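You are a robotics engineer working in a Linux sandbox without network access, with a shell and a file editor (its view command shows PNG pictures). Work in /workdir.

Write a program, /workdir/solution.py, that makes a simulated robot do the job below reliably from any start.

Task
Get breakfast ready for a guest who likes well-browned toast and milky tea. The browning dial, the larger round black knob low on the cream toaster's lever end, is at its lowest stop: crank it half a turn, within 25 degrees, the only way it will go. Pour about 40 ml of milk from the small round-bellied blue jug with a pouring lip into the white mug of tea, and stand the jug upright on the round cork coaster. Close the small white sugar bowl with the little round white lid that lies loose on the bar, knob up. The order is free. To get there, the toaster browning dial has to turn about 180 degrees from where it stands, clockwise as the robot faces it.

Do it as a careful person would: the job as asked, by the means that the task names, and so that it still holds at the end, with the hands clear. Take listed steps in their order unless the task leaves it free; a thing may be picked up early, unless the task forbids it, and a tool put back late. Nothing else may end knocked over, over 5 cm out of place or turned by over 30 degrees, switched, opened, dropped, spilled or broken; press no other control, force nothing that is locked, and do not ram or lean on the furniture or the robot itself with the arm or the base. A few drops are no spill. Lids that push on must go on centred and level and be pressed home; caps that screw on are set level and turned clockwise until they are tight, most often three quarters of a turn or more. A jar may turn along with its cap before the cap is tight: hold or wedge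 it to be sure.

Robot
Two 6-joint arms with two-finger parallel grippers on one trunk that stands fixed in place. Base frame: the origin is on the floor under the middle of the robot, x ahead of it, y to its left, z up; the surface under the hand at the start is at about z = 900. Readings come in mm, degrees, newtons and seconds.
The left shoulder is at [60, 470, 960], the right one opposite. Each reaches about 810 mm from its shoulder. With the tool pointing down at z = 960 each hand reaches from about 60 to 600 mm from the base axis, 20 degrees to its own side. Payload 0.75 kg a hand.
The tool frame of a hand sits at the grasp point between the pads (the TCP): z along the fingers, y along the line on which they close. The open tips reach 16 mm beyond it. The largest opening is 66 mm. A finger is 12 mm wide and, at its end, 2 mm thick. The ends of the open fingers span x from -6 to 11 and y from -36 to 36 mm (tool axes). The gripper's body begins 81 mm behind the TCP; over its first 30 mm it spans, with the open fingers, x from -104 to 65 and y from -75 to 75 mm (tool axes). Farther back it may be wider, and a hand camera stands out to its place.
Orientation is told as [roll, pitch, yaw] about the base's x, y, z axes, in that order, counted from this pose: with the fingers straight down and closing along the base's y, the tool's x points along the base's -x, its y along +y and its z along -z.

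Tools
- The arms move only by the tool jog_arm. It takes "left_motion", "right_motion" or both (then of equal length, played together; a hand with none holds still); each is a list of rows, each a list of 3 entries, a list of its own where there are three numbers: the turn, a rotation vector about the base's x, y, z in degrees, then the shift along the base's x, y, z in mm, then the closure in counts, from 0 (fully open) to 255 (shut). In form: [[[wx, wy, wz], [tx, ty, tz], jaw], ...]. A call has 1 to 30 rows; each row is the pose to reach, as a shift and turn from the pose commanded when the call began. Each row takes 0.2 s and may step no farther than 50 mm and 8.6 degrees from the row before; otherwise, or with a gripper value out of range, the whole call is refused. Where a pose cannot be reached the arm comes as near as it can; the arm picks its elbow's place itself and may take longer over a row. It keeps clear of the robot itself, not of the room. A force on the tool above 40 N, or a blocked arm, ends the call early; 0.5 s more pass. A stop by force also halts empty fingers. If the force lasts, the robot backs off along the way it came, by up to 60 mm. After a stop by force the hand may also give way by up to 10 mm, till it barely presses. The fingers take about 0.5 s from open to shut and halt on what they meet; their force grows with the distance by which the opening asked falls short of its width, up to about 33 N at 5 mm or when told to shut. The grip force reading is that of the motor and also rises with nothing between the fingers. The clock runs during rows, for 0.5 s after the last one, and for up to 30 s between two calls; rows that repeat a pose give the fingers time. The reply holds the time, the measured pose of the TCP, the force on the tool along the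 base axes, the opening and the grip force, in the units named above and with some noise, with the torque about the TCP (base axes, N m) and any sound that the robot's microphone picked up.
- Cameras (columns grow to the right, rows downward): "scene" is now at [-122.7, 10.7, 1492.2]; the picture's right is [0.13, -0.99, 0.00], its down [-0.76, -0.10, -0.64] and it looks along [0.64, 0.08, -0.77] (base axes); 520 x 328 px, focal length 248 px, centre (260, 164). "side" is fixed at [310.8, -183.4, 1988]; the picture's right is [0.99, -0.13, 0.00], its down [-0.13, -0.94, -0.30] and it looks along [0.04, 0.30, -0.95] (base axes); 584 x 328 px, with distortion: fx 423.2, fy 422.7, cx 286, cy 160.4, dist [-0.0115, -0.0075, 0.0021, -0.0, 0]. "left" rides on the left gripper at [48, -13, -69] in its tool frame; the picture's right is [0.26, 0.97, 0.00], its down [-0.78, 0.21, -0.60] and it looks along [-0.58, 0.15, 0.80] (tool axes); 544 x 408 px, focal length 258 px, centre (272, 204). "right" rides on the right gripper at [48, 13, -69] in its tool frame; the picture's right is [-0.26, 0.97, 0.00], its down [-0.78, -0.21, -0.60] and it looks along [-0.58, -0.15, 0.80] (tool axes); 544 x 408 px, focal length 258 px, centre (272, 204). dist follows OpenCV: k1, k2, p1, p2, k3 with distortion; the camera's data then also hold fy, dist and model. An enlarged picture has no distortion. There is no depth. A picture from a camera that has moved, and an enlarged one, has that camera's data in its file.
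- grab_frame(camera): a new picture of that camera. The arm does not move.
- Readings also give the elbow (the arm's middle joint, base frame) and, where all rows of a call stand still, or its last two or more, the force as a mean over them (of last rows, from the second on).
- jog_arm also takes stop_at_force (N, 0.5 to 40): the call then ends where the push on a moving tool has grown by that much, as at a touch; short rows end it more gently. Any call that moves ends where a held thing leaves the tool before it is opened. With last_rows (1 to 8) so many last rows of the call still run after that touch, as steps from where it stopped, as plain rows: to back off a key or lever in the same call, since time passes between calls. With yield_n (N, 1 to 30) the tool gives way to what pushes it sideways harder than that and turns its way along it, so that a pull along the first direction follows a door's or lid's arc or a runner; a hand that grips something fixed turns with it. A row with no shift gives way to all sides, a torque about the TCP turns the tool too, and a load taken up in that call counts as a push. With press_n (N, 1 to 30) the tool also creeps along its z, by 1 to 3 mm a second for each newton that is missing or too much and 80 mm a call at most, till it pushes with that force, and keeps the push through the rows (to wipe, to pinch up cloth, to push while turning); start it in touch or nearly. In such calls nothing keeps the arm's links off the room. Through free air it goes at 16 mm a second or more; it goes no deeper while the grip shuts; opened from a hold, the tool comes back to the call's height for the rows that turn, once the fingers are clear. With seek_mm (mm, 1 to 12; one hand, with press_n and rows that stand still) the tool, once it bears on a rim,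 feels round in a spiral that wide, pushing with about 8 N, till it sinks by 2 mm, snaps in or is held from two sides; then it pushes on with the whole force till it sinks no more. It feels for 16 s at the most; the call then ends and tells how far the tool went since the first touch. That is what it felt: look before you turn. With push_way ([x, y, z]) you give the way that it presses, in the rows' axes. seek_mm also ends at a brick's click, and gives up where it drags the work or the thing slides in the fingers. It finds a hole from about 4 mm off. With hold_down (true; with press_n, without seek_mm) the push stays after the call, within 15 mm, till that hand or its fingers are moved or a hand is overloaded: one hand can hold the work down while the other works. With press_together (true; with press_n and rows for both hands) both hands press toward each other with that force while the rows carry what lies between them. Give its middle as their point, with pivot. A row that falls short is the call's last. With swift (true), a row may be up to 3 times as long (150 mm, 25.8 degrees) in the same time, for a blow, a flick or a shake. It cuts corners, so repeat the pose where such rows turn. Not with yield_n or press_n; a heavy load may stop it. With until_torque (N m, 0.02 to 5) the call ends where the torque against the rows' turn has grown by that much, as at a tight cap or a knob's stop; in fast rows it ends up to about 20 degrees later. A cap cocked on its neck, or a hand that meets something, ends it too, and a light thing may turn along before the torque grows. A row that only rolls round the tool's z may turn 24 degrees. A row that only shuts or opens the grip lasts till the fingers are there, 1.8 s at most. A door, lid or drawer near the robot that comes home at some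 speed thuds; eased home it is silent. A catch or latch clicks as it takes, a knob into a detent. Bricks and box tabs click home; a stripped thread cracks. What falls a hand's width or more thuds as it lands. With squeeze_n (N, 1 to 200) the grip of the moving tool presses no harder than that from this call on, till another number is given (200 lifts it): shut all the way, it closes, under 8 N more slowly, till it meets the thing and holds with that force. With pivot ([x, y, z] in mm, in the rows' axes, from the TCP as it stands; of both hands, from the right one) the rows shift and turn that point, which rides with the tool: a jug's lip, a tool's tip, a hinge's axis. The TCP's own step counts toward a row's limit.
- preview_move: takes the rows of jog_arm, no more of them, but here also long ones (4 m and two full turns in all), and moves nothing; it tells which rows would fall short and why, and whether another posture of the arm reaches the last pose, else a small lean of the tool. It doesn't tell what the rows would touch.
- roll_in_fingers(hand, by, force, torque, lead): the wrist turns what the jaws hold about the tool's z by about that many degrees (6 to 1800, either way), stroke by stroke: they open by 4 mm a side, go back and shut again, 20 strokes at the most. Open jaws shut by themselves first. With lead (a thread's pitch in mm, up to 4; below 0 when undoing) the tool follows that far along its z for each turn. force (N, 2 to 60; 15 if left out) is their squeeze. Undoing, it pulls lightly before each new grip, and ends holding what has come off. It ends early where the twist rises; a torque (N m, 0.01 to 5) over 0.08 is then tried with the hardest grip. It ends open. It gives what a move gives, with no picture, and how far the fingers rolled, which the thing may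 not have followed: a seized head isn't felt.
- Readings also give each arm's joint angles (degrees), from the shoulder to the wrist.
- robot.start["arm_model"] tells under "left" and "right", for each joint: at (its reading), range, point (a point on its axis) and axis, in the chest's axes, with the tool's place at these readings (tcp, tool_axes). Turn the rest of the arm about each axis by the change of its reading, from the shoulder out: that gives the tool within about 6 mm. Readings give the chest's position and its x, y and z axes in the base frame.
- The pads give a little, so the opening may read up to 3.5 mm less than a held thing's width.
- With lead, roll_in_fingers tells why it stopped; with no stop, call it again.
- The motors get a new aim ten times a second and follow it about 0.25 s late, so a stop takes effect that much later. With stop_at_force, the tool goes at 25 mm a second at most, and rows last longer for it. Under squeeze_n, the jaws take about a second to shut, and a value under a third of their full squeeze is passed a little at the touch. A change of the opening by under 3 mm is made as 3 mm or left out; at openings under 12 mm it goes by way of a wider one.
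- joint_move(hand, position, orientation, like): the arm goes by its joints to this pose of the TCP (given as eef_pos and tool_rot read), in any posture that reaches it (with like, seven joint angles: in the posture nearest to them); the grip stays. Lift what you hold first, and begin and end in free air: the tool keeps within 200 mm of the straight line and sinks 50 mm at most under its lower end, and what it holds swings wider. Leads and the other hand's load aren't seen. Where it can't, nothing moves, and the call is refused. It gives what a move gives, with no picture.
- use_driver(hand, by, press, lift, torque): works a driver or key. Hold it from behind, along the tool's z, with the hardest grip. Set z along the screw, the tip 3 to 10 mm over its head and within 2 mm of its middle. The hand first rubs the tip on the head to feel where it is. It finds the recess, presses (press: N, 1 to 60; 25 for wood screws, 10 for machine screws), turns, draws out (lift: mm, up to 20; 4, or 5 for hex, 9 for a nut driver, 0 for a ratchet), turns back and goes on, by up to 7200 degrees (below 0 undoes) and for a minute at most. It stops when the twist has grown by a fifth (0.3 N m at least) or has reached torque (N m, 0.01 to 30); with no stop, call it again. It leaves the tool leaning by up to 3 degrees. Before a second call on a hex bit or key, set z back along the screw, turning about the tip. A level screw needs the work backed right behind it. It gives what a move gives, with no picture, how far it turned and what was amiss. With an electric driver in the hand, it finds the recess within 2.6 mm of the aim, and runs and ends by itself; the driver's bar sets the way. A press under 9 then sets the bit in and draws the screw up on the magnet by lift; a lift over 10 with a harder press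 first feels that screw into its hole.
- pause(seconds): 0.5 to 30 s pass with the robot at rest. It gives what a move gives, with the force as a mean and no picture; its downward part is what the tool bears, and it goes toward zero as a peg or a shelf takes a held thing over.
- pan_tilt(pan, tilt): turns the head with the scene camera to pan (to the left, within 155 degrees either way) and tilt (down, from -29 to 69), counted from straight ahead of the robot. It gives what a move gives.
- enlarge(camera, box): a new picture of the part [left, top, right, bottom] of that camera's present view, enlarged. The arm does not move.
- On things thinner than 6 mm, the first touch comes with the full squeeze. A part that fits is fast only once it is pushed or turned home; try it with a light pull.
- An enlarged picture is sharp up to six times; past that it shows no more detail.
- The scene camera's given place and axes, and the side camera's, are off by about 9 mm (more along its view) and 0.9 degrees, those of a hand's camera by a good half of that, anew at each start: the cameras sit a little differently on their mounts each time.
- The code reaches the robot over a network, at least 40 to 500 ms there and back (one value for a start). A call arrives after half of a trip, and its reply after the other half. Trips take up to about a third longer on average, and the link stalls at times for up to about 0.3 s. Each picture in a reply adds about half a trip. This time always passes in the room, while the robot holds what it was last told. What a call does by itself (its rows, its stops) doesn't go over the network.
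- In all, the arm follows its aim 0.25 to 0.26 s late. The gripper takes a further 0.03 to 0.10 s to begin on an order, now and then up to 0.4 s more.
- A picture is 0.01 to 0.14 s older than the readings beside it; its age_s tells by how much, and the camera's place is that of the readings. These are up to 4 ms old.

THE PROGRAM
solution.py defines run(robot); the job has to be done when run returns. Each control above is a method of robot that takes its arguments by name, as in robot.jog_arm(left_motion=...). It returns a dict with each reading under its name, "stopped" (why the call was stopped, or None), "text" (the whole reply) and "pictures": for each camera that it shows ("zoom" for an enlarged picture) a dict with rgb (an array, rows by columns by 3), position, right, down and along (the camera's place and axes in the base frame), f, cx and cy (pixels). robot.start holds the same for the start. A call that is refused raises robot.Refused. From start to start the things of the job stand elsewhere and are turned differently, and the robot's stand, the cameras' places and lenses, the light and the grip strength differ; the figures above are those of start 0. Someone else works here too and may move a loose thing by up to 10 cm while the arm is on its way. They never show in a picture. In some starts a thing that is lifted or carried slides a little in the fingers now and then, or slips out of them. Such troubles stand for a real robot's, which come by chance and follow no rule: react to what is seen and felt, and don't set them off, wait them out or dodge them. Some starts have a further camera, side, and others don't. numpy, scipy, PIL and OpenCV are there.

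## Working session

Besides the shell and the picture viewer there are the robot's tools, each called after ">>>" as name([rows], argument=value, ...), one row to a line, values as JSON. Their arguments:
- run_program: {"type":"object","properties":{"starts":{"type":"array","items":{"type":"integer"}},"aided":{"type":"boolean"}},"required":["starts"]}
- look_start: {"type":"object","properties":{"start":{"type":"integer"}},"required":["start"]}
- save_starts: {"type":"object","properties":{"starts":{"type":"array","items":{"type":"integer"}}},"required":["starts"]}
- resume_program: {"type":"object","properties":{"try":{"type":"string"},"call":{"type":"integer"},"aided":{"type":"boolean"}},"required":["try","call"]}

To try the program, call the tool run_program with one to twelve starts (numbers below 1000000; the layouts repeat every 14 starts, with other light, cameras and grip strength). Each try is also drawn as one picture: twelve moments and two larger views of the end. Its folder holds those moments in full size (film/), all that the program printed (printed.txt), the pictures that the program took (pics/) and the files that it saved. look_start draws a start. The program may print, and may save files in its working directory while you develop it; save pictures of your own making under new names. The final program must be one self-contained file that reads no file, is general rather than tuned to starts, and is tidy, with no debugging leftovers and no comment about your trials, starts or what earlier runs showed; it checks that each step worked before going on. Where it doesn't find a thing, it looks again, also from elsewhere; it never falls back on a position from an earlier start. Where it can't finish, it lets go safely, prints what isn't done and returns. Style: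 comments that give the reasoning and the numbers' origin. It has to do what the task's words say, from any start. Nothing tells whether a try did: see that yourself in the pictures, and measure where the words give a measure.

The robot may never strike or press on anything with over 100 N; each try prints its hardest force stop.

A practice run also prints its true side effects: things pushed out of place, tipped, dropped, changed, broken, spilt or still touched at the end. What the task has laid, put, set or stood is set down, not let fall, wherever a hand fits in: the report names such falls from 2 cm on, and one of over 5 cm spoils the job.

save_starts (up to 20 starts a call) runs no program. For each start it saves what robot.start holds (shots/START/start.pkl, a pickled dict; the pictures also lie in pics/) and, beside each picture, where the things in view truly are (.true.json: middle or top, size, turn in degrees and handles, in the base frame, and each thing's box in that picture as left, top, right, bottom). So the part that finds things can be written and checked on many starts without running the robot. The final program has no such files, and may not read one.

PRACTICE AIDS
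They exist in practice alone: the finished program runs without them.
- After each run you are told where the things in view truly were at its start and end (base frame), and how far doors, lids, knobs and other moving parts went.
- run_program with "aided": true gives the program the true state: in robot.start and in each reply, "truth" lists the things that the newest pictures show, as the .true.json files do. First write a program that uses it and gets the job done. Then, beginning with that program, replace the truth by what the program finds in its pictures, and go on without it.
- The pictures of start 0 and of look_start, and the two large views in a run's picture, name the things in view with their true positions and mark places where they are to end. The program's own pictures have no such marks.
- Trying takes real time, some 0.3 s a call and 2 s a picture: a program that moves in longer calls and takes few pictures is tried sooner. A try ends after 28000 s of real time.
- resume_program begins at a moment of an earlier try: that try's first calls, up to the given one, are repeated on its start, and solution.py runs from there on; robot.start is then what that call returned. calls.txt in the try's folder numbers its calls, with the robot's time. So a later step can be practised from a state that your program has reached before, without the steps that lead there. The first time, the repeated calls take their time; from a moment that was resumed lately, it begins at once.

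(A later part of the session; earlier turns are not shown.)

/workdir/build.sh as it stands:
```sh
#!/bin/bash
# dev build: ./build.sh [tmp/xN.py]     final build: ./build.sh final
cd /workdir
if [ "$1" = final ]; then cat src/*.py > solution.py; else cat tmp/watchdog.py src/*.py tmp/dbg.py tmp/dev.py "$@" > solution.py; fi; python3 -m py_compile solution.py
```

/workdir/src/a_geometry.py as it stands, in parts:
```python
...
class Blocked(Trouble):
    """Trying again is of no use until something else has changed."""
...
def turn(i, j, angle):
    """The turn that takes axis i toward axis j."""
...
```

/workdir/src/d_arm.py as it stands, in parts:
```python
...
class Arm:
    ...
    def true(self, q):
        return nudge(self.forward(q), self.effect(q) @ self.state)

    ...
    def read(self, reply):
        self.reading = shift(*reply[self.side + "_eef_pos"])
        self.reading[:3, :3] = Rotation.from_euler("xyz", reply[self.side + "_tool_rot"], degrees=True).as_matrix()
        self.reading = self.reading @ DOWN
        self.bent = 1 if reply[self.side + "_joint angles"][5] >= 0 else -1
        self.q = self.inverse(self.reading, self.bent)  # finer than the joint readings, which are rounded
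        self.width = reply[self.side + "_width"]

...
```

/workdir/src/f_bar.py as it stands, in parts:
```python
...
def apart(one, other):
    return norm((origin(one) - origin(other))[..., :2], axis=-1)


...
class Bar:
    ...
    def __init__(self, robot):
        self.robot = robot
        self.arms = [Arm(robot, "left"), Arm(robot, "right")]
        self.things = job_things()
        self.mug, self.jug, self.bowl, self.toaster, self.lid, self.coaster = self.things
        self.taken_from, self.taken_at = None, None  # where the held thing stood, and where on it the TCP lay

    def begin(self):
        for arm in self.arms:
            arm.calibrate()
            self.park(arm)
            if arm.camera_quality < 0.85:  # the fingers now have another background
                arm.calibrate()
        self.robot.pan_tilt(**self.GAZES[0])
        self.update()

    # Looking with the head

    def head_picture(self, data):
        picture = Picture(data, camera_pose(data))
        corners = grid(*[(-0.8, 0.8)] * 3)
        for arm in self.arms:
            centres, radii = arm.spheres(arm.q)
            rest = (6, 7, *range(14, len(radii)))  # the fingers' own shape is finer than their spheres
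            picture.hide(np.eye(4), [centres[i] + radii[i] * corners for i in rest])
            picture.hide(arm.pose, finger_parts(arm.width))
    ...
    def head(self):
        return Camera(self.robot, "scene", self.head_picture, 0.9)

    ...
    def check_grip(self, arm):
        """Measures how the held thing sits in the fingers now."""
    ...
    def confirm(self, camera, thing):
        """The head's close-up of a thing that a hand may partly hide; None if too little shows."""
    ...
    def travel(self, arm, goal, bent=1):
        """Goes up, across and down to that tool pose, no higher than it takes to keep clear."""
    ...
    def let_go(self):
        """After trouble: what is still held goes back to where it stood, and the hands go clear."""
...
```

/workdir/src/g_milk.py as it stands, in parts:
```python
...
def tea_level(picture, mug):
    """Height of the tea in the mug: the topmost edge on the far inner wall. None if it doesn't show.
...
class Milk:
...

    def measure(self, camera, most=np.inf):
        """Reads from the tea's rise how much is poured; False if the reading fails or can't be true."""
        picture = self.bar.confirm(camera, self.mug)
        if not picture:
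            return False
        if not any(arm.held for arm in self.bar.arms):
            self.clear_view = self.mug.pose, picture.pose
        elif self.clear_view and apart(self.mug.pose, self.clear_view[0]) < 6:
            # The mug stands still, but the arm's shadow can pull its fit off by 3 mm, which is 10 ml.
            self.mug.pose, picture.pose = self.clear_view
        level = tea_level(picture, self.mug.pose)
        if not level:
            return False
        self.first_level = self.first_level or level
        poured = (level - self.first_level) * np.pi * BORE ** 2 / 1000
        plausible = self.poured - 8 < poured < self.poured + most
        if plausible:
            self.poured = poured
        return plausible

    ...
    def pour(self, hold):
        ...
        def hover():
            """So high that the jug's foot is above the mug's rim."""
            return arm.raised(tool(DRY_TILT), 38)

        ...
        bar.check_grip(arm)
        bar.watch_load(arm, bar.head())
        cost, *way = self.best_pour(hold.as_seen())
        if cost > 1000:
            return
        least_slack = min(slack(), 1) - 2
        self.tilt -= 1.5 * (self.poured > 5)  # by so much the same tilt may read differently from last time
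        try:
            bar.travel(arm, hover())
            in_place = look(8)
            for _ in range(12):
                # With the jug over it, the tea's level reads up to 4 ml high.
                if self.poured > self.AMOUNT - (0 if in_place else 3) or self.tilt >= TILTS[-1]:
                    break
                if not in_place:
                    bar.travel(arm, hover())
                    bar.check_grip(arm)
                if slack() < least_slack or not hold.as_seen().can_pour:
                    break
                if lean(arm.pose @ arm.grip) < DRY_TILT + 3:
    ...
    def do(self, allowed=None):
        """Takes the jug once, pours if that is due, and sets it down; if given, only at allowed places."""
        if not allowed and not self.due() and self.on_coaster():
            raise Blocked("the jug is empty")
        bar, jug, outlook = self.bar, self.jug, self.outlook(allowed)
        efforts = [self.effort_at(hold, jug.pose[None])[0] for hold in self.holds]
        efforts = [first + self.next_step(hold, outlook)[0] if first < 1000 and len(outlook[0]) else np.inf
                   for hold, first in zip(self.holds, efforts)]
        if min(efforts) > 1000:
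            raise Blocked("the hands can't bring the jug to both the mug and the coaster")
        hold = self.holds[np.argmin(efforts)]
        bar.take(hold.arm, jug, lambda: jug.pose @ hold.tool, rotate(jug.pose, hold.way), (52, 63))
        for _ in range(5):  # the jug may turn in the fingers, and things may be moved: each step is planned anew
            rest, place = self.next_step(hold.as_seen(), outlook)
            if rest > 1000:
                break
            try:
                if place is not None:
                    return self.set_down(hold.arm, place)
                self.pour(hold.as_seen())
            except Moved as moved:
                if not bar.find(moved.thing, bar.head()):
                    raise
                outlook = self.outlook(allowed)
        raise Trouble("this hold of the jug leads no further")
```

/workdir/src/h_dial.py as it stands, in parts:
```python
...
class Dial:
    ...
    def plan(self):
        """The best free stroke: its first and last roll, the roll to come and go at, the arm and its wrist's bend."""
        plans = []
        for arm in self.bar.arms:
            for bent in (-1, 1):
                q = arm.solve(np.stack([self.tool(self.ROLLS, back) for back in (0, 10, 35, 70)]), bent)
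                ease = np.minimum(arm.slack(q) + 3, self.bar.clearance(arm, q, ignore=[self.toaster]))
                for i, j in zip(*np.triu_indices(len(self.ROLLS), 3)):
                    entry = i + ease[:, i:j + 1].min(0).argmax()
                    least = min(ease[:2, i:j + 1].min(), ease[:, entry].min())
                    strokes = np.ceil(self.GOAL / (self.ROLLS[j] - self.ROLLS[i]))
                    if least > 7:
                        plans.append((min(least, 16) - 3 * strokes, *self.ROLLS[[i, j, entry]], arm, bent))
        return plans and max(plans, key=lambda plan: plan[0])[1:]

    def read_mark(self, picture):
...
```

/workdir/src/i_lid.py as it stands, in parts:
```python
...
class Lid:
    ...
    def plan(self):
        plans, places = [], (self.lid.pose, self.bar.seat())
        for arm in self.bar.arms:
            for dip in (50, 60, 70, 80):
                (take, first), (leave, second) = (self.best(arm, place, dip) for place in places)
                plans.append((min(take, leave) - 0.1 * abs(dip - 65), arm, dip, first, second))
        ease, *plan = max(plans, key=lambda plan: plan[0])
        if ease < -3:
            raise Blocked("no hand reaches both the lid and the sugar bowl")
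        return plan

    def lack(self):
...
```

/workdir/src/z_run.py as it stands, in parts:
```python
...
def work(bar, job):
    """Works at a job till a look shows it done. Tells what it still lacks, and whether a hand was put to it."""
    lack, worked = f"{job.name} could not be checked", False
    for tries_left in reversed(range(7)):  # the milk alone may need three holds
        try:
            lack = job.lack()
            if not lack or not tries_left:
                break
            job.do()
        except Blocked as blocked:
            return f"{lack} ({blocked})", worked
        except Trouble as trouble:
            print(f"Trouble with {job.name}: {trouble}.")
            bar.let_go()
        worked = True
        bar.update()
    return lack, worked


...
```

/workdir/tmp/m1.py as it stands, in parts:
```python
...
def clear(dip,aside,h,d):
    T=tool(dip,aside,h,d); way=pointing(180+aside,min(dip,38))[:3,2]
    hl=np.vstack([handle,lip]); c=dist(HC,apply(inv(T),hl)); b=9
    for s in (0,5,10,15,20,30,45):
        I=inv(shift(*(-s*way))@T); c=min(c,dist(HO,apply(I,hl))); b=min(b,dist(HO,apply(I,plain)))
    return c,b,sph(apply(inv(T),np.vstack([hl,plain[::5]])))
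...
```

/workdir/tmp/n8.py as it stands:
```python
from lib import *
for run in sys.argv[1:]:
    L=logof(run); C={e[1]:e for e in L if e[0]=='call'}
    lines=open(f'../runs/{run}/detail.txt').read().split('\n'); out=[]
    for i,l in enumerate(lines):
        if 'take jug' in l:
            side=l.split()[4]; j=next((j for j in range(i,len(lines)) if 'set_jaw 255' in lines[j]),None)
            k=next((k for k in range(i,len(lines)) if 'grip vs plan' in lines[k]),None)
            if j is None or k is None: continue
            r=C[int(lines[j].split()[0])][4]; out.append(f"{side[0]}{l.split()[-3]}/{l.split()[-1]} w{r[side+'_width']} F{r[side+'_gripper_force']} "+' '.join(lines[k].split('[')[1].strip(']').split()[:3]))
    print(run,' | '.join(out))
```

View /workdir/runs/022_start59/film.png

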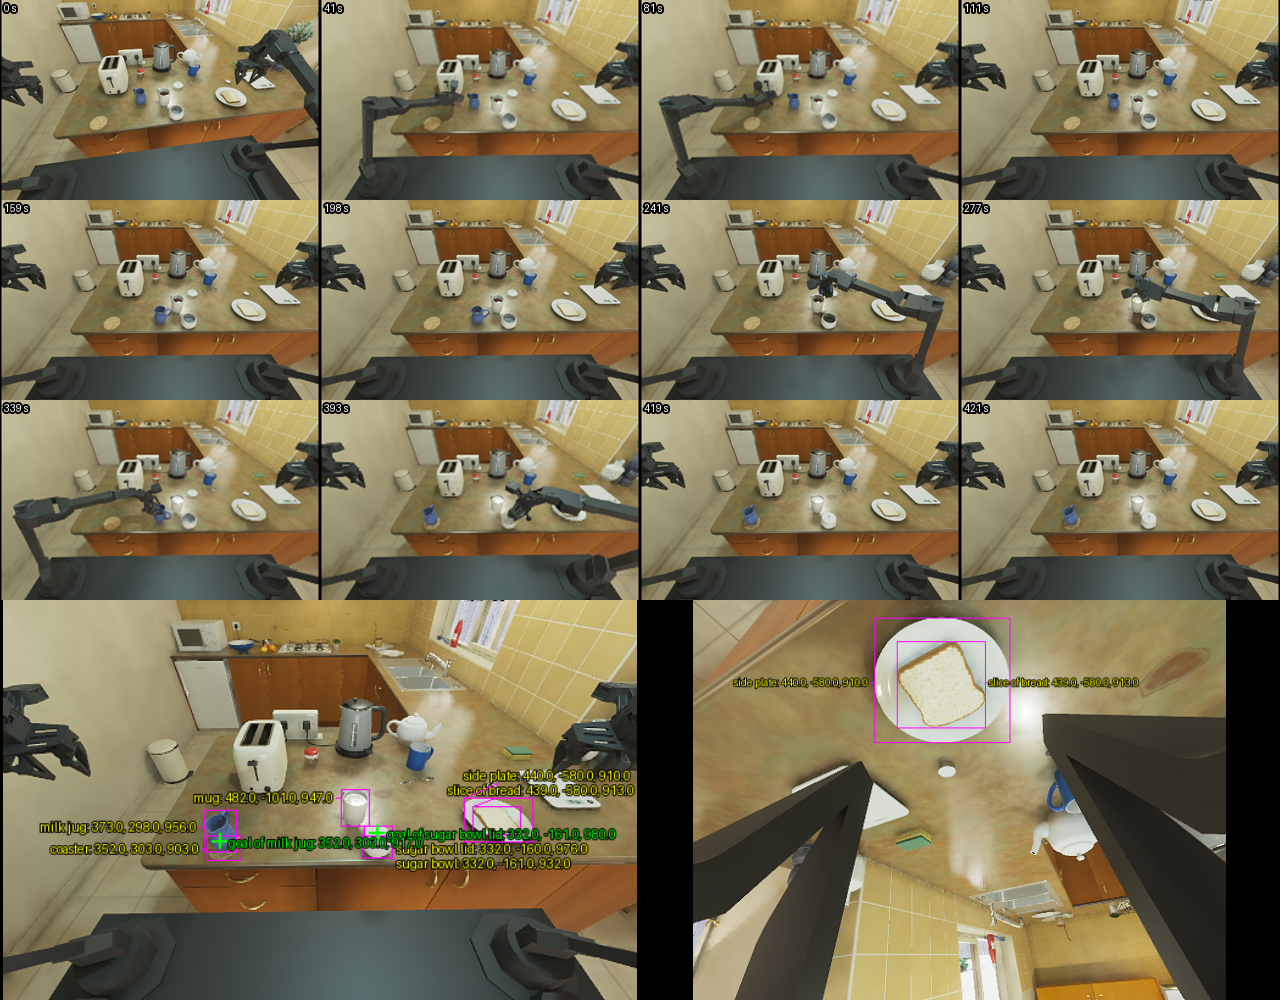

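```bash
cd /workdir; cp -r src old/src_022; for r in runs/022_*; do echo -n "$(basename $r | cut -c10-): cal"; grep calibrate $r/detail.txt | awk '{printf " %s",$3}'; echo -n " | lid sight"; grep "BOWL hand sight" $r/detail.txt | awk '{printf " %s %s",$6,$7}'; echo -n " | td"; grep touch_down $r/detail.txt | tail -1 | sed 's/.*\[ *//' | awk '{printf " %s %s %s",$1,$2,$3}'; echo -n " | minq"; for k in "JUG hand in_fingers" "JUG hand sight" "LID hand sight" "head confirm" ; do grep "$k" $r/detail.txt | sed 's/.* q\([0-9.]*\) .*/\1/' | sort -n | head -1 | tr '\n' ' '; done; echo " | clear" $(grep travel $r/detail.txt | awk '{print $NF}' | sort -n | head -1); done; cd tmp; python3 n8.py 022_start{50..61} | cut -c1-200
```

```text
50: cal 0.79 0.82 1.0 | lid sight q0.92 s0.52 q0.87 s0.17 | td 1.2 0.9 -1.5 | minq0.91 0.91 0.75 0.50  | clear 19.0
51: cal 0.99 1.0 | lid sight q0.93 s0.38 q0.88 s0.22 | td 0.9 1.2 -1.4 | minq0.96 0.80 0.93 0.78  | clear 17.0
52: cal 0.96 0.99 | lid sight q0.85 s0.43 q0.75 s0.10 | td 0.8 0.7 -1.8 | minq0.87 0.83 0.84 0.76  | clear 8.0
53: cal 0.97 0.97 | lid sight q0.85 s0.55 q0.89 s0.29 | td 1.8 2. -2.1 | minq0.88 0.87 0.22 0.49  | clear 17.0
54: cal 1.0 0.99 | lid sight q0.93 s0.56 q0.71 s0.29 | td 1.1 0.7 -1.4 | minq0.41 0.81 0.79 0.67  | clear 18.0
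55: cal 0.96 0.99 | lid sight q0.92 s0.60 q0.72 s0.38 | td 1.2 0.6 -1.4 | minq0.88 0.88 0.92 0.65  | clear 17.0
56: cal 0.99 1.0 | lid sight q0.89 s0.53 q0.86 s0.10 | td 0.3 1.2 -1.5 | minq0.92 0.90 0.91 0.77  | clear 17.0
57: cal 0.99 1.0 | lid sight q0.94 s0.61 q0.68 s0.41 | td 1.2 0.5 -1.2 | minq0.88 0.84 0.18 0.64  | clear 17.0
58: cal 0.99 0.99 | lid sight q1.00 s0.57 q0.95 s0.22 | td 0.7 0.6 -3.5 | minq0.85 0.84 0.87 0.72  | clear 18.0
59: cal 1.0 0.99 | lid sight q0.83 s0.54 q0.96 s0.09 | td -0.1 2. -1.9 | minq0.60 0.79 0.66 0.66  | clear 18.0
60: cal 1.0 0.85 | lid sight q0.90 s0.55 q0.77 s0.27 | td 2.8 0.5 -3.1 | minq0.77 0.83 0.72 0.74  | clear 18.0
61: cal 0.98 0.96 | lid sight q0.80 s0.66 q0.89 s0.23 | td 1.1 0.2 -1.5 | minq0.55 0.77 0.79 0.63  | clear 19.0
022_start50 r45/47 w59.7 F31.0 -0.1 0.7 -0.6
022_start51 r25/-22 w58.4 F26.9 1. -1. -1.5
022_start52 l45/47 w59.5 F32.9 -1. -0.7 0.3
022_start53 r45/-47 w58.3 F32.4 1.5 0.5 -1.1 | l45/-140 w58.3 F33.0 1. 0.1 -1.5
022_start54 l45/-47 w59.5 F27.0 1.7 0.4 -0.1 | r45/47 w58.7 F27.1 -0.4 -0.5 -1.4
022_start55 l45/47 w59.5 F21.6 0.2 0.1 -0.2
022_start56 l45/-47 w58.8 F33.2 1.1 0.6 -2.2
022_start57 l45/-25 w58.6 F26.9 0.7 -0.4 -1.3 | r45/47 w59.4 F27.2 0.8 -0.3 -0.3 | l45/-25 w58.3 F26.5 0.1 0.6 -2.
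022_start58 r25/22 w58.7 F21.7 0.4 0.6 -1.
022_start59 l45/140 w58.8 F32.8 -0.8 0.1 1. | r45/-47 w59.2 F32.7 0.5 -0.9 -1.1 | r45/-47 w59.3 F33.0 1.2 -0.4 -0.9 | l45/-140 w58.0 F33.4 2.3 -0.1 -2.3
022_start60 r45/47 w57.1 F30.3 1.6 -2.3 -1.5 | l45/0 w58.0 F29.0 1.3 0.3 -2.2
022_start61 l45/-47 w59.2 F32.6 0.5 0.9 -0.1
```

```bash
cd /workdir && grep -H "Trouble" runs/01[3-8]_*/printed.txt runs/022_*/printed.txt | sed 's/runs.//; s/.printed.txt//; s/Trouble with//; s/the //g' | cut -c1-130 | grep -v start39; grep -l "head confirm q0.[0-2]" runs/*/detail.txt
```

```text
013_start15:195  milk: right arm was stopped: stopped in row 5 (right hand): force on tool passed its limit at 40 N (readings are 
013_start15:244  milk: right arm was stopped: stopped in row 11 (right hand): force on tool passed its limit at 40 N (readings are
013_start15:279  milk: right arm was stopped: stopped in row 2 (right hand): held thing left tool; commanded pose is now measured 
013_start15:315  milk: right arm was stopped: stopped in row 22 (right hand): force on tool passed its limit at 40 N (readings are
013_start15:411  milk: right arm was stopped: stopped in row 14 (right hand): force on tool passed its limit at 40 N (readings are
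013_start15:525  milk: a move of right arm was refused: row 11 steps farther than a row can; nothing moved.
013_start15:620  milk: right arm was stopped: stopped in row 4 (right hand): force on tool passed its limit at 40 N (readings are 
013_start15:667  milk: right arm was stopped: stopped in row 7 (right hand): held thing left tool; commanded pose is now measured 
013_start17:369  milk: left arm was stopped: stopped in row 15 (left hand): held thing left tool; commanded pose is now measured o
013_start17:399  lid: lid is not where it was.
013_start17:425  lid: right arm was stopped: stopped in row 5 (right hand): held thing left tool; commanded pose is now measured o
013_start18:130  milk: right arm was stopped: stopped in row 4 (right hand): force on tool passed its limit at 40 N (readings are 
013_start18:198  milk: right arm was stopped: stopped in row 7 (right hand): force on tool passed its limit at 40 N (readings are 
013_start18:268  milk: right arm was stopped: stopped in row 7 (right hand): force on tool passed its limit at 40 N (readings are 
013_start18:349  milk: right arm was stopped: stopped in row 5 (right hand): force on tool passed its limit at 40 N (readings are 
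013_start18:420  milk: a move of right arm was refused: row 3 steps farther than a row can; nothing moved.
013_start18:486  lid: lid is not where it was.
013_start19:208  milk: a move of left arm was refused: row 4 steps farther than a row can; nothing moved.
013_start20:141  milk: a move of left arm was refused: row 4 steps farther than a row can; nothing moved.
013_start20:244  milk: a move of left arm was refused: row 4 steps farther than a row can; nothing moved.
013_start21:94  milk: left arm was stopped: stopped in row 5 (left hand): held thing left tool; commanded pose is now measured one
013_start21:148  milk: left arm was stopped: stopped in row 6 (left hand): force on tool passed its limit at 40 N (readings are fr
013_start21:181  milk: jug is not where it was.
013_start21:254  milk: left arm was stopped: stopped in row 9 (left hand): force on tool passed its limit at 40 N (readings are fr
013_start21:295  milk: left arm was stopped: stopped in row 6 (left hand): held thing left tool; commanded pose is now measured on
013_start21:341  milk: left arm was stopped: stopped in row 8 (left hand): force on tool passed its limit at 40 N (readings are fr
013_start21:429  milk: left arm was stopped: stopped in row 8 (left hand): held thing left tool; commanded pose is now measured on
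013_start21:511  milk: left arm was stopped: stopped in row 18 (left hand): force on tool passed its limit at 40 N (readings are f
013_start21:555  milk: left arm was stopped: stopped in row 7 (left hand): held thing left tool; commanded pose is now measured on
013_start21:589  milk: left arm was stopped: stopped in row 6 (left hand): held thing left tool; commanded pose is now measured on
013_start21:627  milk: left arm was stopped: stopped in row 8 (left hand): held thing left tool; commanded pose is now measured on
013_start22:145  milk: right arm was stopped: stopped in row 6 (right hand): force on tool passed its limit at 40 N (readings are 
013_start22:215  milk: right arm was stopped: stopped in row 9 (right hand): force on tool passed its limit at 40 N (readings are 
013_start22:266  milk: right arm was stopped: stopped in row 5 (right hand): force on tool passed its limit at 40 N (readings are 
013_start22:327  milk: right arm was stopped: stopped in row 11 (right hand): force on tool passed its limit at 40 N (readings are
013_start22:360  milk: right arm was stopped: stopped in row 7 (right hand): held thing left tool; commanded pose is now measured 
013_start22:472  milk: right arm was stopped: stopped in row 13 (right hand): force on tool passed its limit at 40 N (readings are
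017_start15:292  milk: left arm was stopped: stopped in row 8 (left hand): held thing left tool.
017_start17:257  lid: lid is not where it was.
017_start21:137  milk: left arm was stopped: stopped in row 8 (left hand): force on tool passed its limit at 40 N.
017_start22:208  milk: jug has slid in fingers.
017_start22:244  milk: left arm was stopped: stopped in row 11 (left hand): held thing left tool.
017_start22:276  milk: left arm was stopped: stopped in row 18 (left hand): held thing left tool.
017_start22:337  lid: lid is not where it was.
017_start26:230  milk: right arm was stopped: stopped in row 5 (right hand): force on tool passed its limit at 40 N.
017_start5:110  milk: jug has slid in fingers.
017_start5:215  milk: jug has slid in fingers.
018_start21:97  milk: jug has slid toward fingers' ends.
018_start21:179  milk: left arm was stopped: stopped in row 5 (left hand): force on tool passed its limit at 40 N.
018_start21:228  milk: jug has slid toward fingers' ends.
018_start21:449  lid: right arm was stopped: stopped in row 8 (right hand): held thing left tool.
018_start21:474  lid: right arm was stopped: stopped in row 5 (right hand): held thing left tool.
018_start29:232  milk: jug is not in fingers as it was.
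018_start29:288  milk: jug is not in fingers as it was.
018_start29:386  milk: right arm was stopped: stopped in row 8 (right hand): force on tool passed its limit at 40 N.
018_start44:18  dial: a move of left arm was refused: it found no way there; nothing moved.
022_start53:257  lid: lid is not where it was.
022_start57:320  lid: lid is not where it was.
022_start59:137  milk: right arm was stopped: stopped in row 6 (right hand): held thing left tool.
```

```bash
cd /workdir && python3 - <<'E'
def sub(f,a,b):
    s=open(f).read(); assert s.count(a)==1,(f,a,s.count(a)); open(f,'w').write(s.replace(a,b))
g='src/g_milk.py'
sub(g,'''    def measure(self, camera, most=np.inf):
        """Reads from the tea's rise how much is poured; False if the reading fails or can't be true."""
        picture = self.bar.confirm(camera, self.mug)
        if not picture:
            return False
        if not any(arm.held for arm in self.bar.arms):
            self.clear_view = self.mug.pose, picture.pose
        elif self.clear_view and apart(self.mug.pose, self.clear_view[0]) < 6:
            # The mug stands still, but the arm's shadow can pull its fit off by 3 mm, which is 10 ml.
            self.mug.pose, picture.pose = self.clear_view
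        level = tea_level(picture, self.mug.pose)
        if not level:
''','''    def see_mug(self, camera):
        picture = self.bar.confirm(camera, self.mug)
        if picture and not any(arm.held for arm in self.bar.arms):
            self.clear_view = self.mug.pose, picture.pose
        elif picture and self.clear_view and apart(self.mug.pose, self.clear_view[0]) < 6:
            # The mug stands still, but the arm's shadow can pull its fit off by 3 mm, which is 10 ml.
            self.mug.pose, picture.pose = self.clear_view
        return picture

    def measure(self, camera, most=np.inf):
        """Reads from the tea's rise how much is poured; False if the reading fails or can't be true."""
        picture = self.see_mug(camera)
        level = picture and tea_level(picture, self.mug.pose)
        if not level:
''')
sub(g,'''                    bar.travel(arm, hover())
                    bar.check_grip(arm)
''','''                    bar.travel(arm, hover())
                    bar.check_grip(arm)
                    self.see_mug(bar.head())
''')
sub(g,'''        if min(efforts) > 1000:
            raise Blocked("the hands can't bring the jug to both the mug and the coaster")
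        hold = self.holds[np.argmin(efforts)]
''','''        hold = bar.choose([(cost, hold) for cost, hold in zip(efforts, self.holds) if cost < 1000])
        if not hold:
            raise Blocked("the hands can't bring the jug to both the mug and the coaster")
''')
sub('src/f_bar.py','''where on it the TCP lay

''','''where on it the TCP lay
        self.repeats = 0  # how often the latest trouble has come back

''')
sub('src/f_bar.py','''    # Looking with the head
''','''    def choose(self, plans):
        """Of (cost, plan) pairs, the cheapest plan; while the same trouble keeps coming back, the next ones in turn."""
        return plans and sorted(plans, key=lambda pair: pair[0])[self.repeats % len(plans)][1]

    # Looking with the head
''')
sub('src/h_dial.py','''                        plans.append((min(least, 16) - 3 * strokes, *self.ROLLS[[i, j, entry]], arm, bent))
        return plans and max(plans, key=lambda plan: plan[0])[1:]
''','''                        plans.append((3 * strokes - min(least, 16), (*self.ROLLS[[i, j, entry]], arm, bent)))
        return self.bar.choose(plans)
''')
sub('src/i_lid.py','''                plans.append((min(take, leave) - 0.1 * abs(dip - 65), arm, dip, first, second))
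        ease, *plan = max(plans, key=lambda plan: plan[0])
        if ease < -3:
            raise Blocked("no hand reaches both the lid and the sugar bowl")
        return plan
''','''                if min(take, leave) > -2:
                    plans.append((0.1 * abs(dip - 65) - min(take, leave), (arm, dip, first, second)))
        if not plans:
            raise Blocked("no hand reaches both the lid and the sugar bowl")
        return self.bar.choose(plans)
''')
sub('src/z_run.py','''    lack, worked = f"{job.name} could not be checked", False
    for tries_left in reversed(range(7)):  # the milk alone may need three holds
        try:
''','''    lack, worked, troubles = f"{job.name} could not be checked", False, []
    for tries_left in reversed(range(7)):  # the milk alone may need three holds
        bar.repeats = troubles.count(troubles[-1]) - 1 if troubles else 0
        try:
''')
sub('src/z_run.py','''            job.do()
''','''            job.do()
            troubles.clear()
''')
sub('src/z_run.py','''            bar.let_go()
''','''            troubles.append(str(trouble))
            bar.let_go()
''')
E
./build.sh; cat src/z_run.py | head -30
```

```text
# --------------------------------------------------------------- the whole job

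def work(bar, job):
    """Works at a job till a look shows it done. Tells what it still lacks, and whether a hand was put to it."""
    lack, worked, troubles = f"{job.name} could not be checked", False, []
    for tries_left in reversed(range(7)):  # the milk alone may need three holds
        bar.repeats = troubles.count(troubles[-1]) - 1 if troubles else 0
        try:
            lack = job.lack()
            if not lack or not tries_left:
                break
            job.do()
            troubles.clear()
        except Blocked as blocked:
            return f"{lack} ({blocked})", worked
        except Trouble as trouble:
            print(f"Trouble with {job.name}: {trouble}.")
            troubles.append(str(trouble))
            bar.let_go()
        worked = True
        bar.update()
    return lack, worked


def run(robot):
    bar = Bar(robot)
    milk = Milk(bar)
    dial = Dial(bar, milk)
    with suppress(Trouble):
        bar.begin()
```

>>> run_program(starts=[22,21,17,26,15,5,39,29])

```text
start 22: the program ran to its end; ended at 328 s after 275 calls; force stops 0; side effects: none; picture: runs/023_start22/film.png
truly, at the start (base frame, mm): sugar bowl lid middle [397.0, -357.0, 918.0], turned 122.0 degrees; sugar bowl middle [455.0, -224.0, 932.0], turned -132.0 degrees; toaster browning dial middle [532.0, 250.0, 938.0], turned to 0.0 degrees (shut 0.0, open 250.0); milk jug middle [365.0, -60.0, 950.0], turned -107.0 degrees; mug middle [557.0, -43.0, 947.0], turned 161.0 degrees; coaster middle [344.0, 121.0, 903.0], turned 122.0 degrees; slice of bread middle [389.0, -530.0, 913.0]; side plate middle [390.0, -530.0, 910.0], turned -90.0 degrees; tealight middle [560.0, -610.0, 908.0], turned -90.0 degrees; toaster lever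 middle [641.0, 280.0, 1026.0], slid to -0.0 (shut 0.0, open 76.0); teaspoon middle [615.0, -340.0, 907.0], turned -82.0 degrees
truly, at the end (base frame, mm): sugar bowl lid middle [456.0, -224.0, 976.0], turned 132.0 degrees; sugar bowl middle [455.0, -224.0, 932.0], turned -132.0 degrees; toaster browning dial middle [530.0, 252.0, 938.0], turned to 178.1 degrees (shut 0.0, open 250.0); milk jug middle [349.0, 105.0, 956.0], turned -75.0 degrees; mug middle [557.0, -43.0, 947.0], turned 161.0 degrees; coaster middle [345.0, 123.0, 903.0], turned 122.0 degrees; slice of bread middle [389.0, -530.0, 913.0]; side plate middle [390.0, -530.0, 910.0], turned -90.0 degrees; tealight middle [560.0, -610.0, 908.0], turned -90.0 degrees; toaster cancel button middle [535.0, 312.0, 938.0], slid to -0.0 (shut 0.0, open 2.0)
truly, parts that move: toaster browning dial turns from 0 (shut) to 250 (open) degrees: 0 at the start, 0 to 178.1 on the way, 178.1 at the end; toaster lever slides from 0 (shut) to 76 (open) mm: -0 at the start, -0 to -0 on the way, -0 at the end; toaster cancel button slides from 0 (shut) to 2 (open) mm: -0 at the start, -0 to -0 on the way, -0 at the end; top bar drawer slides from 0 (shut) to 390 (open) mm: 0 at the start, 0 to 0 on the way, 0 at the end; dial turns from 0 (shut) to 355 (open) degrees: 0 at the start, 0 to 0 on the way, 0 at the end; middle bar drawer slides from 0 (shut) to 390 (open) mm: 0 at the start, 0 to 0 on the way, 0 at the end; kettle switch turns from 0 (shut) to 14 (open) degrees: 0 at the start, 0 to 0 on the way, 0 at the end; kettle lid turns from 0 (shut) to 82 (open) degrees: -0 at the start, -0 to -0 on the way, -0 at the end
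83 take jug right [360.6 -32. ] dip 45 aside 47
100 pour [  3.8 290.   27. ]
102 Trouble with the milk: the right arm was stopped: stopped in row 9 (right hand): the held thing left the tool.
116 take jug right [419.3 -16.9] dip 45 aside -47
133 pour [  4.1 140.  -27. ]
206 poured 39.7 tilt 70.9
231 take lid right [ 387.3 -344.7] dip 60 aside -160
275 Done: dial turned 181 degrees, 41 ml poured, jug and lid in place.
275 robot t 322 real 631 cpu 40

start 21: the program ran to its end; ended at 358 s after 241 calls; force stops 0; side effects: none; picture: runs/023_start21/film.png
truly, at the start (base frame, mm): sugar bowl lid middle [446.0, -266.0, 918.0], turned -91.0 degrees; sugar bowl middle [373.0, -68.0, 932.0], turned 99.0 degrees; toaster browning dial middle [532.0, 350.0, 938.0], turned to 0.0 degrees (shut 0.0, open 250.0); milk jug middle [371.0, 85.0, 950.0], turned 40.0 degrees; mug middle [628.0, 154.0, 947.0], turned 50.0 degrees; coaster middle [438.0, 232.0, 903.0], turned 157.0 degrees; slice of bread middle [389.0, -430.0, 913.0]; side plate middle [390.0, -430.0, 910.0], turned -90.0 degrees; tealight middle [560.0, -510.0, 908.0], turned -90.0 degrees; toaster cancel button middle [535.0, 410.0, 938.0], slid to -0.0 (shut 0.0, open 2.0); toaster lever middle [641.0, 380.0, 1026.0], slid to -0.0 (shut 0.0, open 76.0); kitchen scale tare button middle [464.0, -805.0, 919.0], slid to -0.0 (shut 0.0, open 2.0); kitchen scale middle [550.0, -750.0, 909.0], turned -90.0 degrees
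truly, at the end (base frame, mm): sugar bowl lid middle [374.0, -68.0, 976.0], turned -76.0 degrees; sugar bowl middle [373.0, -68.0, 932.0], turned 99.0 degrees; toaster browning dial middle [531.0, 352.0, 938.0], turned to 176.5 degrees (shut 0.0, open 250.0); milk jug middle [448.0, 248.0, 956.0], turned 61.0 degrees; mug middle [628.0, 154.0, 947.0], turned 50.0 degrees; coaster middle [439.0, 230.0, 903.0], turned 158.0 degrees; slice of bread middle [389.0, -430.0, 913.0]; side plate middle [390.0, -430.0, 910.0], turned -90.0 degrees; tealight middle [560.0, -510.0, 908.0], turned -90.0 degrees; toaster lever middle [640.0, 381.0, 1026.0], slid to -0.0 (shut 0.0, open 76.0); kitchen scale tare button middle [464.0, -805.0, 919.0], slid to -0.0 (shut 0.0, open 2.0)
truly, parts that move: toaster browning dial turns from 0 (shut) to 250 (open) degrees: 0 at the start, 0 to 176.5 on the way, 176.5 at the end; toaster cancel button slides from 0 (shut) to 2 (open) mm: -0 at the start, -0 to -0 on the way, -0 at the end; toaster lever slides from 0 (shut) to 76 (open) mm: -0 at the start, -0 to -0 on the way, -0 at the end; kitchen scale tare button slides from 0 (shut) to 2 (open) mm: -0 at the start, -0 to -0 on the way, -0 at the end; top bar drawer slides from 0 (shut) to 390 (open) mm: 0 at the start, 0 to 0 on the way, 0 at the end; dial turns from 0 (shut) to 355 (open) degrees: 0 at the start, 0 to 0 on the way, 0 at the end; middle bar drawer slides from 0 (shut) to 390 (open) mm: 0 at the start, 0 to 0 on the way, 0 at the end; kettle switch turns from 0 (shut) to 14 (open) degrees: 0 at the start, 0 to 0 on the way, 0 at the end
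78 take jug left [341.3  63.1] dip 45 aside 47
94 pour [  3.7 240.   20. ]
168 poured 37.0 tilt 73.6
195 take lid right [ 430.4 -277.9] dip 70 aside -150
241 Done: dial turned 181 degrees, 38 ml poured, jug and lid in place.
241 robot t 349 real 532 cpu 34

start 17: the program ran to its end; ended at 413 s after 325 calls; force stops 0; side effects: none; picture: runs/023_start17/film.png
truly, at the start (base frame, mm): sugar bowl lid middle [630.0, -250.0, 918.0], turned 73.0 degrees; sugar bowl middle [332.0, -162.0, 932.0], turned -64.0 degrees; toaster browning dial middle [582.0, 200.0, 938.0], turned to 0.0 degrees (shut 0.0, open 250.0); milk jug middle [503.0, 55.0, 950.0], turned 36.0 degrees; mug middle [482.0, -101.0, 947.0], turned 30.0 degrees; coaster middle [350.0, 302.0, 903.0], turned 152.0 degrees; slice of bread middle [439.0, -580.0, 913.0]; side plate middle [440.0, -580.0, 910.0], turned -90.0 degrees; tealight middle [610.0, -660.0, 908.0], turned -90.0 degrees
truly, at the end (base frame, mm): sugar bowl lid middle [331.0, -163.0, 976.0], turned 106.0 degrees; sugar bowl middle [332.0, -162.0, 932.0], turned -64.0 degrees; toaster browning dial middle [582.0, 200.0, 938.0], turned to 180.5 degrees (shut 0.0, open 250.0); milk jug middle [370.0, 305.0, 956.0], turned -2.0 degrees; mug middle [482.0, -101.0, 947.0], turned 30.0 degrees; coaster middle [351.0, 302.0, 903.0], turned 152.0 degrees; slice of bread middle [439.0, -580.0, 913.0]; side plate middle [440.0, -580.0, 910.0], turned -90.0 degrees
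truly, parts that move: toaster browning dial turns from 0 (shut) to 250 (open) degrees: 0 at the start, 0 to 180.5 on the way, 180.5 at the end; toaster lever slides from 0 (shut) to 76 (open) mm: -0 at the start, -0 to -0 on the way, -0 at the end; top bar drawer slides from 0 (shut) to 390 (open) mm: 0 at the start, 0 to 0 on the way, 0 at the end; dial turns from 0 (shut) to 355 (open) degrees: 0 at the start, 0 to 0 on the way, 0 at the end; toaster cancel button slides from 0 (shut) to 2 (open) mm: -0 at the start, -0 to -0 on the way, -0 at the end; middle bar drawer slides from 0 (shut) to 390 (open) mm: 0 at the start, 0 to 0 on the way, 0 at the end; kettle switch turns from 0 (shut) to 14 (open) degrees: 0 at the start, 0 to 0 on the way, 0 at the end; kettle lid turns from 0 (shut) to 82 (open) degrees: -0 at the start, -0 to -0 on the way, -0 at the end
84 take jug left [489.2  46.9] dip 45 aside 140
125 take jug right [362.1  -0.3] dip 45 aside -47
141 pour [  0.9 130.    0. ]
188 poured 40.6 tilt 66.8
211 take jug left [361.4  -0.1] dip 45 aside -140
250 take lid right [ 634.4 -250.9] dip 60 aside -160
258 Trouble with the lid: the lid is not where it was.
273 take lid right [ 705.9 -218.5] dip 50 aside -160
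325 Done: dial turned 182 degrees, 34 ml poured, jug and lid in place.
325 robot t 407 real 646 cpu 50

start 26: the program ran to its end; ended at 427 s after 369 calls; force stops 0; side effects: none; picture: runs/023_start26/film.png
truly, at the start (base frame, mm): sugar bowl lid middle [499.0, -306.0, 918.0], turned 171.0 degrees; sugar bowl middle [356.0, -158.0, 932.0], turned 49.0 degrees; toaster browning dial middle [532.0, 250.0, 938.0], turned to 0.0 degrees (shut 0.0, open 250.0); milk jug middle [479.0, 183.0, 950.0], turned -83.0 degrees; mug middle [555.0, -19.0, 947.0], turned 169.0 degrees; coaster middle [309.0, 135.0, 903.0], turned -46.0 degrees; slice of bread middle [389.0, -530.0, 913.0]; side plate middle [390.0, -530.0, 910.0], turned -90.0 degrees; tealight middle [560.0, -610.0, 908.0], turned -90.0 degrees; teaspoon middle [615.0, -340.0, 907.0], turned -82.0 degrees; toaster cancel button middle [535.0, 310.0, 938.0], slid to -0.0 (shut 0.0, open 2.0); toaster lever middle [641.0, 280.0, 1026.0], slid to -0.0 (shut 0.0, open 76.0)
truly, at the end (base frame, mm): sugar bowl lid middle [356.0, -157.0, 976.0], turned -142.0 degrees; sugar bowl middle [356.0, -158.0, 932.0], turned 49.0 degrees; toaster browning dial middle [531.0, 251.0, 938.0], turned to 177.9 degrees (shut 0.0, open 250.0); milk jug middle [294.0, 126.0, 956.0], turned -150.0 degrees; mug middle [555.0, -19.0, 947.0], turned 169.0 degrees; coaster middle [309.0, 137.0, 903.0], turned -47.0 degrees; slice of bread middle [389.0, -530.0, 913.0]; side plate middle [390.0, -530.0, 910.0], turned -90.0 degrees; tealight middle [560.0, -610.0, 908.0], turned -90.0 degrees; toaster cancel button middle [535.0, 311.0, 938.0], slid to -0.0 (shut 0.0, open 2.0)
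truly, parts that move: toaster browning dial turns from 0 (shut) to 250 (open) degrees: 0 at the start, 0 to 177.9 on the way, 177.9 at the end; toaster cancel button slides from 0 (shut) to 2 (open) mm: -0 at the start, -0 to -0 on the way, -0 at the end; toaster lever slides from 0 (shut) to 76 (open) mm: -0 at the start, -0 to -0 on the way, -0 at the end; top bar drawer slides from 0 (shut) to 390 (open) mm: 0 at the start, 0 to 0 on the way, 0 at the end; dial turns from 0 (shut) to 355 (open) degrees: 0 at the start, 0 to 0 on the way, 0 at the end; middle bar drawer slides from 0 (shut) to 390 (open) mm: 0 at the start, 0 to 0 on the way, 0 at the end; kettle switch turns from 0 (shut) to 14 (open) degrees: 0 at the start, 0 to 0 on the way, 0 at the end; kettle lid turns from 0 (shut) to 82 (open) degrees: -0 at the start, -0 to -0 on the way, -0 at the end
15 take jug left [475.3 213.1] dip 45 aside -47
126 take jug right [318.5  41.5] dip 45 aside 47
147 pour [  5.2 290.   33. ]
274 poured 37.9 tilt 74.2
300 take lid right [ 498.6 -299.8] dip 70 aside -160
306 Trouble with the lid: the lid is not where it was.
321 take lid right [ 545.8 -377.2] dip 70 aside -170
369 Done: dial turned 181 degrees, 38 ml poured, jug and lid in place.
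369 robot t 421 real 788 cpu 50

start 15: the program ran to its end; ended at 427 s after 376 calls; force stops 0; side effects: none; picture: runs/023_start15/film.png
truly, at the start (base frame, mm): sugar bowl lid middle [563.0, -334.0, 918.0], turned 166.0 degrees; sugar bowl middle [457.0, -187.0, 932.0], turned -51.0 degrees; toaster browning dial middle [632.0, 250.0, 938.0], turned to 0.0 degrees (shut 0.0, open 250.0); milk jug middle [460.0, 144.0, 950.0], turned -121.0 degrees; mug middle [604.0, -106.0, 947.0], turned -10.0 degrees; coaster middle [464.0, 358.0, 903.0], turned -145.0 degrees; slice of bread middle [489.0, -530.0, 913.0]; side plate middle [490.0, -530.0, 910.0], turned -90.0 degrees
truly, at the end (base frame, mm): sugar bowl lid middle [457.0, -186.0, 976.0], turned -173.0 degrees; sugar bowl middle [458.0, -187.0, 932.0], turned -51.0 degrees; toaster browning dial middle [628.0, 257.0, 938.0], turned to 174.1 degrees (shut 0.0, open 250.0); milk jug middle [483.0, 356.0, 956.0], turned -1.0 degrees; mug middle [604.0, -106.0, 947.0], turned -10.0 degrees; coaster middle [465.0, 359.0, 903.0], turned -146.0 degrees; slice of bread middle [489.0, -530.0, 913.0]; side plate middle [490.0, -530.0, 910.0], turned -90.0 degrees
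truly, parts that move: toaster browning dial turns from 0 (shut) to 250 (open) degrees: 0 at the start, 0 to 174.1 on the way, 174.1 at the end; toaster lever slides from 0 (shut) to 76 (open) mm: -0 at the start, -0 to -0 on the way, -0 at the end; top bar drawer slides from 0 (shut) to 390 (open) mm: 0 at the start, 0 to 0 on the way, 0 at the end; dial turns from 0 (shut) to 355 (open) degrees: 0 at the start, 0 to 0 on the way, 0 at the end; toaster cancel button slides from 0 (shut) to 2 (open) mm: -0 at the start, -0 to -0 on the way, -0 at the end; middle bar drawer slides from 0 (shut) to 390 (open) mm: 0 at the start, 0 to 0 on the way, 0 at the end; kettle switch turns from 0 (shut) to 14 (open) degrees: 0 at the start, 0 to 0 on the way, 0 at the end; kettle lid turns from 0 (shut) to 82 (open) degrees: -0 at the start, -0 to -0 on the way, -0 at the end
125 take jug left [455.9 150.5] dip 45 aside -140
164 take jug right [442.9 -40.6] dip 45 aside -47
179 pour [  2.4 140.  -20. ]
259 poured 37.9 tilt 75.5
284 take jug left [442.  -43.2] dip 45 aside -140
328 take lid right [ 556.1 -332.1] dip 70 aside -170
376 Done: dial turned 178 degrees, 39 ml poured, jug and lid in place.
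376 robot t 422 real 696 cpu 50

start 5: the program ran to its end; ended at 389 s after 287 calls; force stops 0; side effects: none; picture: runs/023_start5/film.png
truly, at the start (base frame, mm): sugar bowl lid middle [470.0, -245.0, 918.0], turned -132.0 degrees; sugar bowl middle [483.0, -42.0, 932.0], turned -87.0 degrees; toaster browning dial middle [532.0, 350.0, 938.0], turned to 0.0 degrees (shut 0.0, open 250.0); milk jug middle [414.0, 157.0, 950.0], turned -90.0 degrees; mug middle [554.0, 123.0, 947.0], turned 148.0 degrees; coaster middle [297.0, 430.0, 903.0], turned -116.0 degrees; slice of bread middle [389.0, -430.0, 913.0]; side plate middle [390.0, -430.0, 910.0], turned -90.0 degrees; tealight middle [560.0, -510.0, 908.0], turned -90.0 degrees; toaster cancel button middle [535.0, 410.0, 938.0], slid to -0.0 (shut 0.0, open 2.0); toaster lever middle [641.0, 380.0, 1026.0], slid to -0.0 (shut 0.0, open 76.0); kitchen scale middle [550.0, -750.0, 909.0], turned -90.0 degrees
truly, at the end (base frame, mm): sugar bowl lid middle [484.0, -42.0, 976.0], turned -116.0 degrees; sugar bowl middle [483.0, -42.0, 932.0], turned -87.0 degrees; toaster browning dial middle [531.0, 350.0, 938.0], turned to 178.1 degrees (shut 0.0, open 250.0); milk jug middle [294.0, 447.0, 956.0], turned 105.0 degrees; mug middle [554.0, 123.0, 947.0], turned 148.0 degrees; coaster middle [297.0, 429.0, 903.0], turned -116.0 degrees; slice of bread middle [389.0, -430.0, 913.0]; side plate middle [390.0, -430.0, 910.0], turned -90.0 degrees; tealight middle [560.0, -510.0, 908.0], turned -90.0 degrees; toaster lever middle [640.0, 380.0, 1026.0], slid to -0.0 (shut 0.0, open 76.0); kitchen scale tare button middle [464.0, -805.0, 919.0], slid to -0.0 (shut 0.0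, open 2.0)
truly, parts that move: toaster browning dial turns from 0 (shut) to 250 (open) degrees: 0 at the start, 0 to 178.1 on the way, 178.1 at the end; toaster cancel button slides from 0 (shut) to 2 (open) mm: -0 at the start, -0 to -0 on the way, -0 at the end; toaster lever slides from 0 (shut) to 76 (open) mm: -0 at the start, -0 to -0 on the way, -0 at the end; kitchen scale tare button slides from 0 (shut) to 2 (open) mm: -0 at the start, -0 to -0 on the way, -0 at the end; top bar drawer slides from 0 (shut) to 390 (open) mm: 0 at the start, 0 to 0 on the way, 0 at the end; dial turns from 0 (shut) to 355 (open) degrees: 0 at the start, 0 to 0 on the way, 0 at the end; middle bar drawer slides from 0 (shut) to 390 (open) mm: 0 at the start, 0 to 0 on the way, 0 at the end; kettle switch turns from 0 (shut) to 14 (open) degrees: 0 at the start, 0 to 0 on the way, 0 at the end
73 take jug left [399.3 172. ] dip 45 aside -47
87 pour [  2.2  70.  -20. ]
213 poured 39.7 tilt 73.8
240 take lid right [ 457.3 -241.7] dip 60 aside -150
287 Done: dial turned 181 degrees, 40 ml poured, jug and lid in place.
287 robot t 383 real 732 cpu 37

start 39: the program ran to its end; ended at 542 s after 361 calls; force stops 0; side effects: none; picture: runs/023_start39/film.png
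truly, at the start (base frame, mm): sugar bowl lid middle [460.0, -377.0, 918.0], turned -180.0 degrees; sugar bowl middle [349.0, -187.0, 932.0], turned -171.0 degrees; toaster browning dial middle [582.0, 200.0, 938.0], turned to 0.0 degrees (shut 0.0, open 250.0); milk jug middle [447.0, 49.0, 950.0], turned -60.0 degrees; mug middle [617.0, -101.0, 947.0], turned -129.0 degrees; coaster middle [437.0, 248.0, 903.0], turned 74.0 degrees; slice of bread middle [439.0, -580.0, 913.0]; side plate middle [440.0, -580.0, 910.0], turned -90.0 degrees; toaster cancel button middle [585.0, 260.0, 938.0], slid to -0.0 (shut 0.0, open 2.0); tealight middle [610.0, -660.0, 908.0], turned -90.0 degrees; teaspoon middle [665.0, -390.0, 907.0], turned -82.0 degrees
truly, at the end (base frame, mm): sugar bowl lid middle [351.0, -186.0, 976.0], turned -150.0 degrees; sugar bowl middle [350.0, -187.0, 932.0], turned -170.0 degrees; toaster browning dial middle [625.0, 202.0, 938.0], turned to 174.6 degrees (shut 0.0, open 250.0); milk jug middle [469.0, 247.0, 956.0], turned 1.0 degrees; mug middle [617.0, -101.0, 947.0], turned -129.0 degrees; coaster middle [437.0, 248.0, 903.0], turned 74.0 degrees; slice of bread middle [439.0, -580.0, 913.0]; side plate middle [440.0, -580.0, 910.0], turned -90.0 degrees
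truly, parts that move: toaster browning dial turns from 0 (shut) to 250 (open) degrees: 0 at the start, 0 to 174.6 on the way, 174.6 at the end; toaster cancel button slides from 0 (shut) to 2 (open) mm: -0 at the start, -0 to -0 on the way, -0 at the end; toaster lever slides from 0 (shut) to 76 (open) mm: -0 at the start, -0 to -0 on the way, -0 at the end; top bar drawer slides from 0 (shut) to 390 (open) mm: 0 at the start, 0 to 0 on the way, 0 at the end; dial turns from 0 (shut) to 355 (open) degrees: 0 at the start, 0 to 0 on the way, 0 at the end; middle bar drawer slides from 0 (shut) to 390 (open) mm: 0 at the start, 0 to 0 on the way, 0 at the end; kettle switch turns from 0 (shut) to 14 (open) degrees: 0 at the start, 0 to 0 on the way, 0 at the end; kettle lid turns from 0 (shut) to 82 (open) degrees: -0 at the start, -0 to -0 on the way, -0 at the end
102 take jug right [423.2  57. ] dip 45 aside -47
116 pour [  4.7 140.  -33. ]
225 poured 38.8 tilt 77.2
249 take jug left [400.8  -2.6] dip 45 aside -140
260 Trouble with the milk: the jug has slid toward the fingers' ends.
277 take jug left [401.6  13.2] dip 45 aside -140
315 take lid right [ 436.7 -373.9] dip 60 aside -160
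361 Done: dial turned 179 degrees, 40 ml poured, jug and lid in place.
361 robot t 532 real 827 cpu 53

start 29: the program ran to its end; ended at 487 s after 373 calls; force stops 0; side effects: none; picture: runs/023_start29/film.png
truly, at the start (base frame, mm): sugar bowl lid middle [563.0, -334.0, 918.0], turned 166.0 degrees; sugar bowl middle [457.0, -187.0, 932.0], turned -51.0 degrees; toaster browning dial middle [632.0, 250.0, 938.0], turned to 0.0 degrees (shut 0.0, open 250.0); milk jug middle [460.0, 144.0, 950.0], turned -121.0 degrees; mug middle [604.0, -106.0, 947.0], turned -10.0 degrees; coaster middle [464.0, 358.0, 903.0], turned -145.0 degrees; slice of bread middle [489.0, -530.0, 913.0]; side plate middle [490.0, -530.0, 910.0], turned -90.0 degrees
truly, at the end (base frame, mm): sugar bowl lid middle [457.0, -186.0, 976.0], turned -173.0 degrees; sugar bowl middle [457.0, -187.0, 932.0], turned -52.0 degrees; toaster browning dial middle [629.0, 253.0, 938.0], turned to 174.4 degrees (shut 0.0, open 250.0); milk jug middle [465.0, 373.0, 956.0], turned 91.0 degrees; mug middle [604.0, -106.0, 947.0], turned -10.0 degrees; coaster middle [465.0, 356.0, 903.0], turned -145.0 degrees; slice of bread middle [489.0, -530.0, 913.0]; side plate middle [490.0, -530.0, 910.0], turned -90.0 degrees
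truly, parts that move: toaster browning dial turns from 0 (shut) to 250 (open) degrees: 0 at the start, 0 to 174.4 on the way, 174.4 at the end; toaster lever slides from 0 (shut) to 76 (open) mm: -0 at the start, -0 to -0 on the way, -0 at the end; top bar drawer slides from 0 (shut) to 390 (open) mm: 0 at the start, 0 to 0 on the way, 0 at the end; dial turns from 0 (shut) to 355 (open) degrees: 0 at the start, 0 to 0 on the way, 0 at the end; toaster cancel button slides from 0 (shut) to 2 (open) mm: -0 at the start, -0 to -0 on the way, -0 at the end; middle bar drawer slides from 0 (shut) to 390 (open) mm: 0 at the start, 0 to 0 on the way, 0 at the end; kettle switch turns from 0 (shut) to 14 (open) degrees: 0 at the start, 0 to 0 on the way, 0 at the end; kettle lid turns from 0 (shut) to 82 (open) degrees: -0 at the start, -0 to -0 on the way, -0 at the end
95 take jug left [468.2 140.8] dip 45 aside -25
140 take jug right [483.6 -41.4] dip 45 aside 47
154 pour [  2.2 290.   20. ]
261 poured 37.9 tilt 67.8
283 take jug left [477.2  -0.4] dip 45 aside -25
326 take lid right [ 563.6 -352.8] dip 70 aside -170
373 Done: dial turned 179 degrees, 37 ml poured, jug and lid in place.
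373 robot t 480 real 879 cpu 50
```

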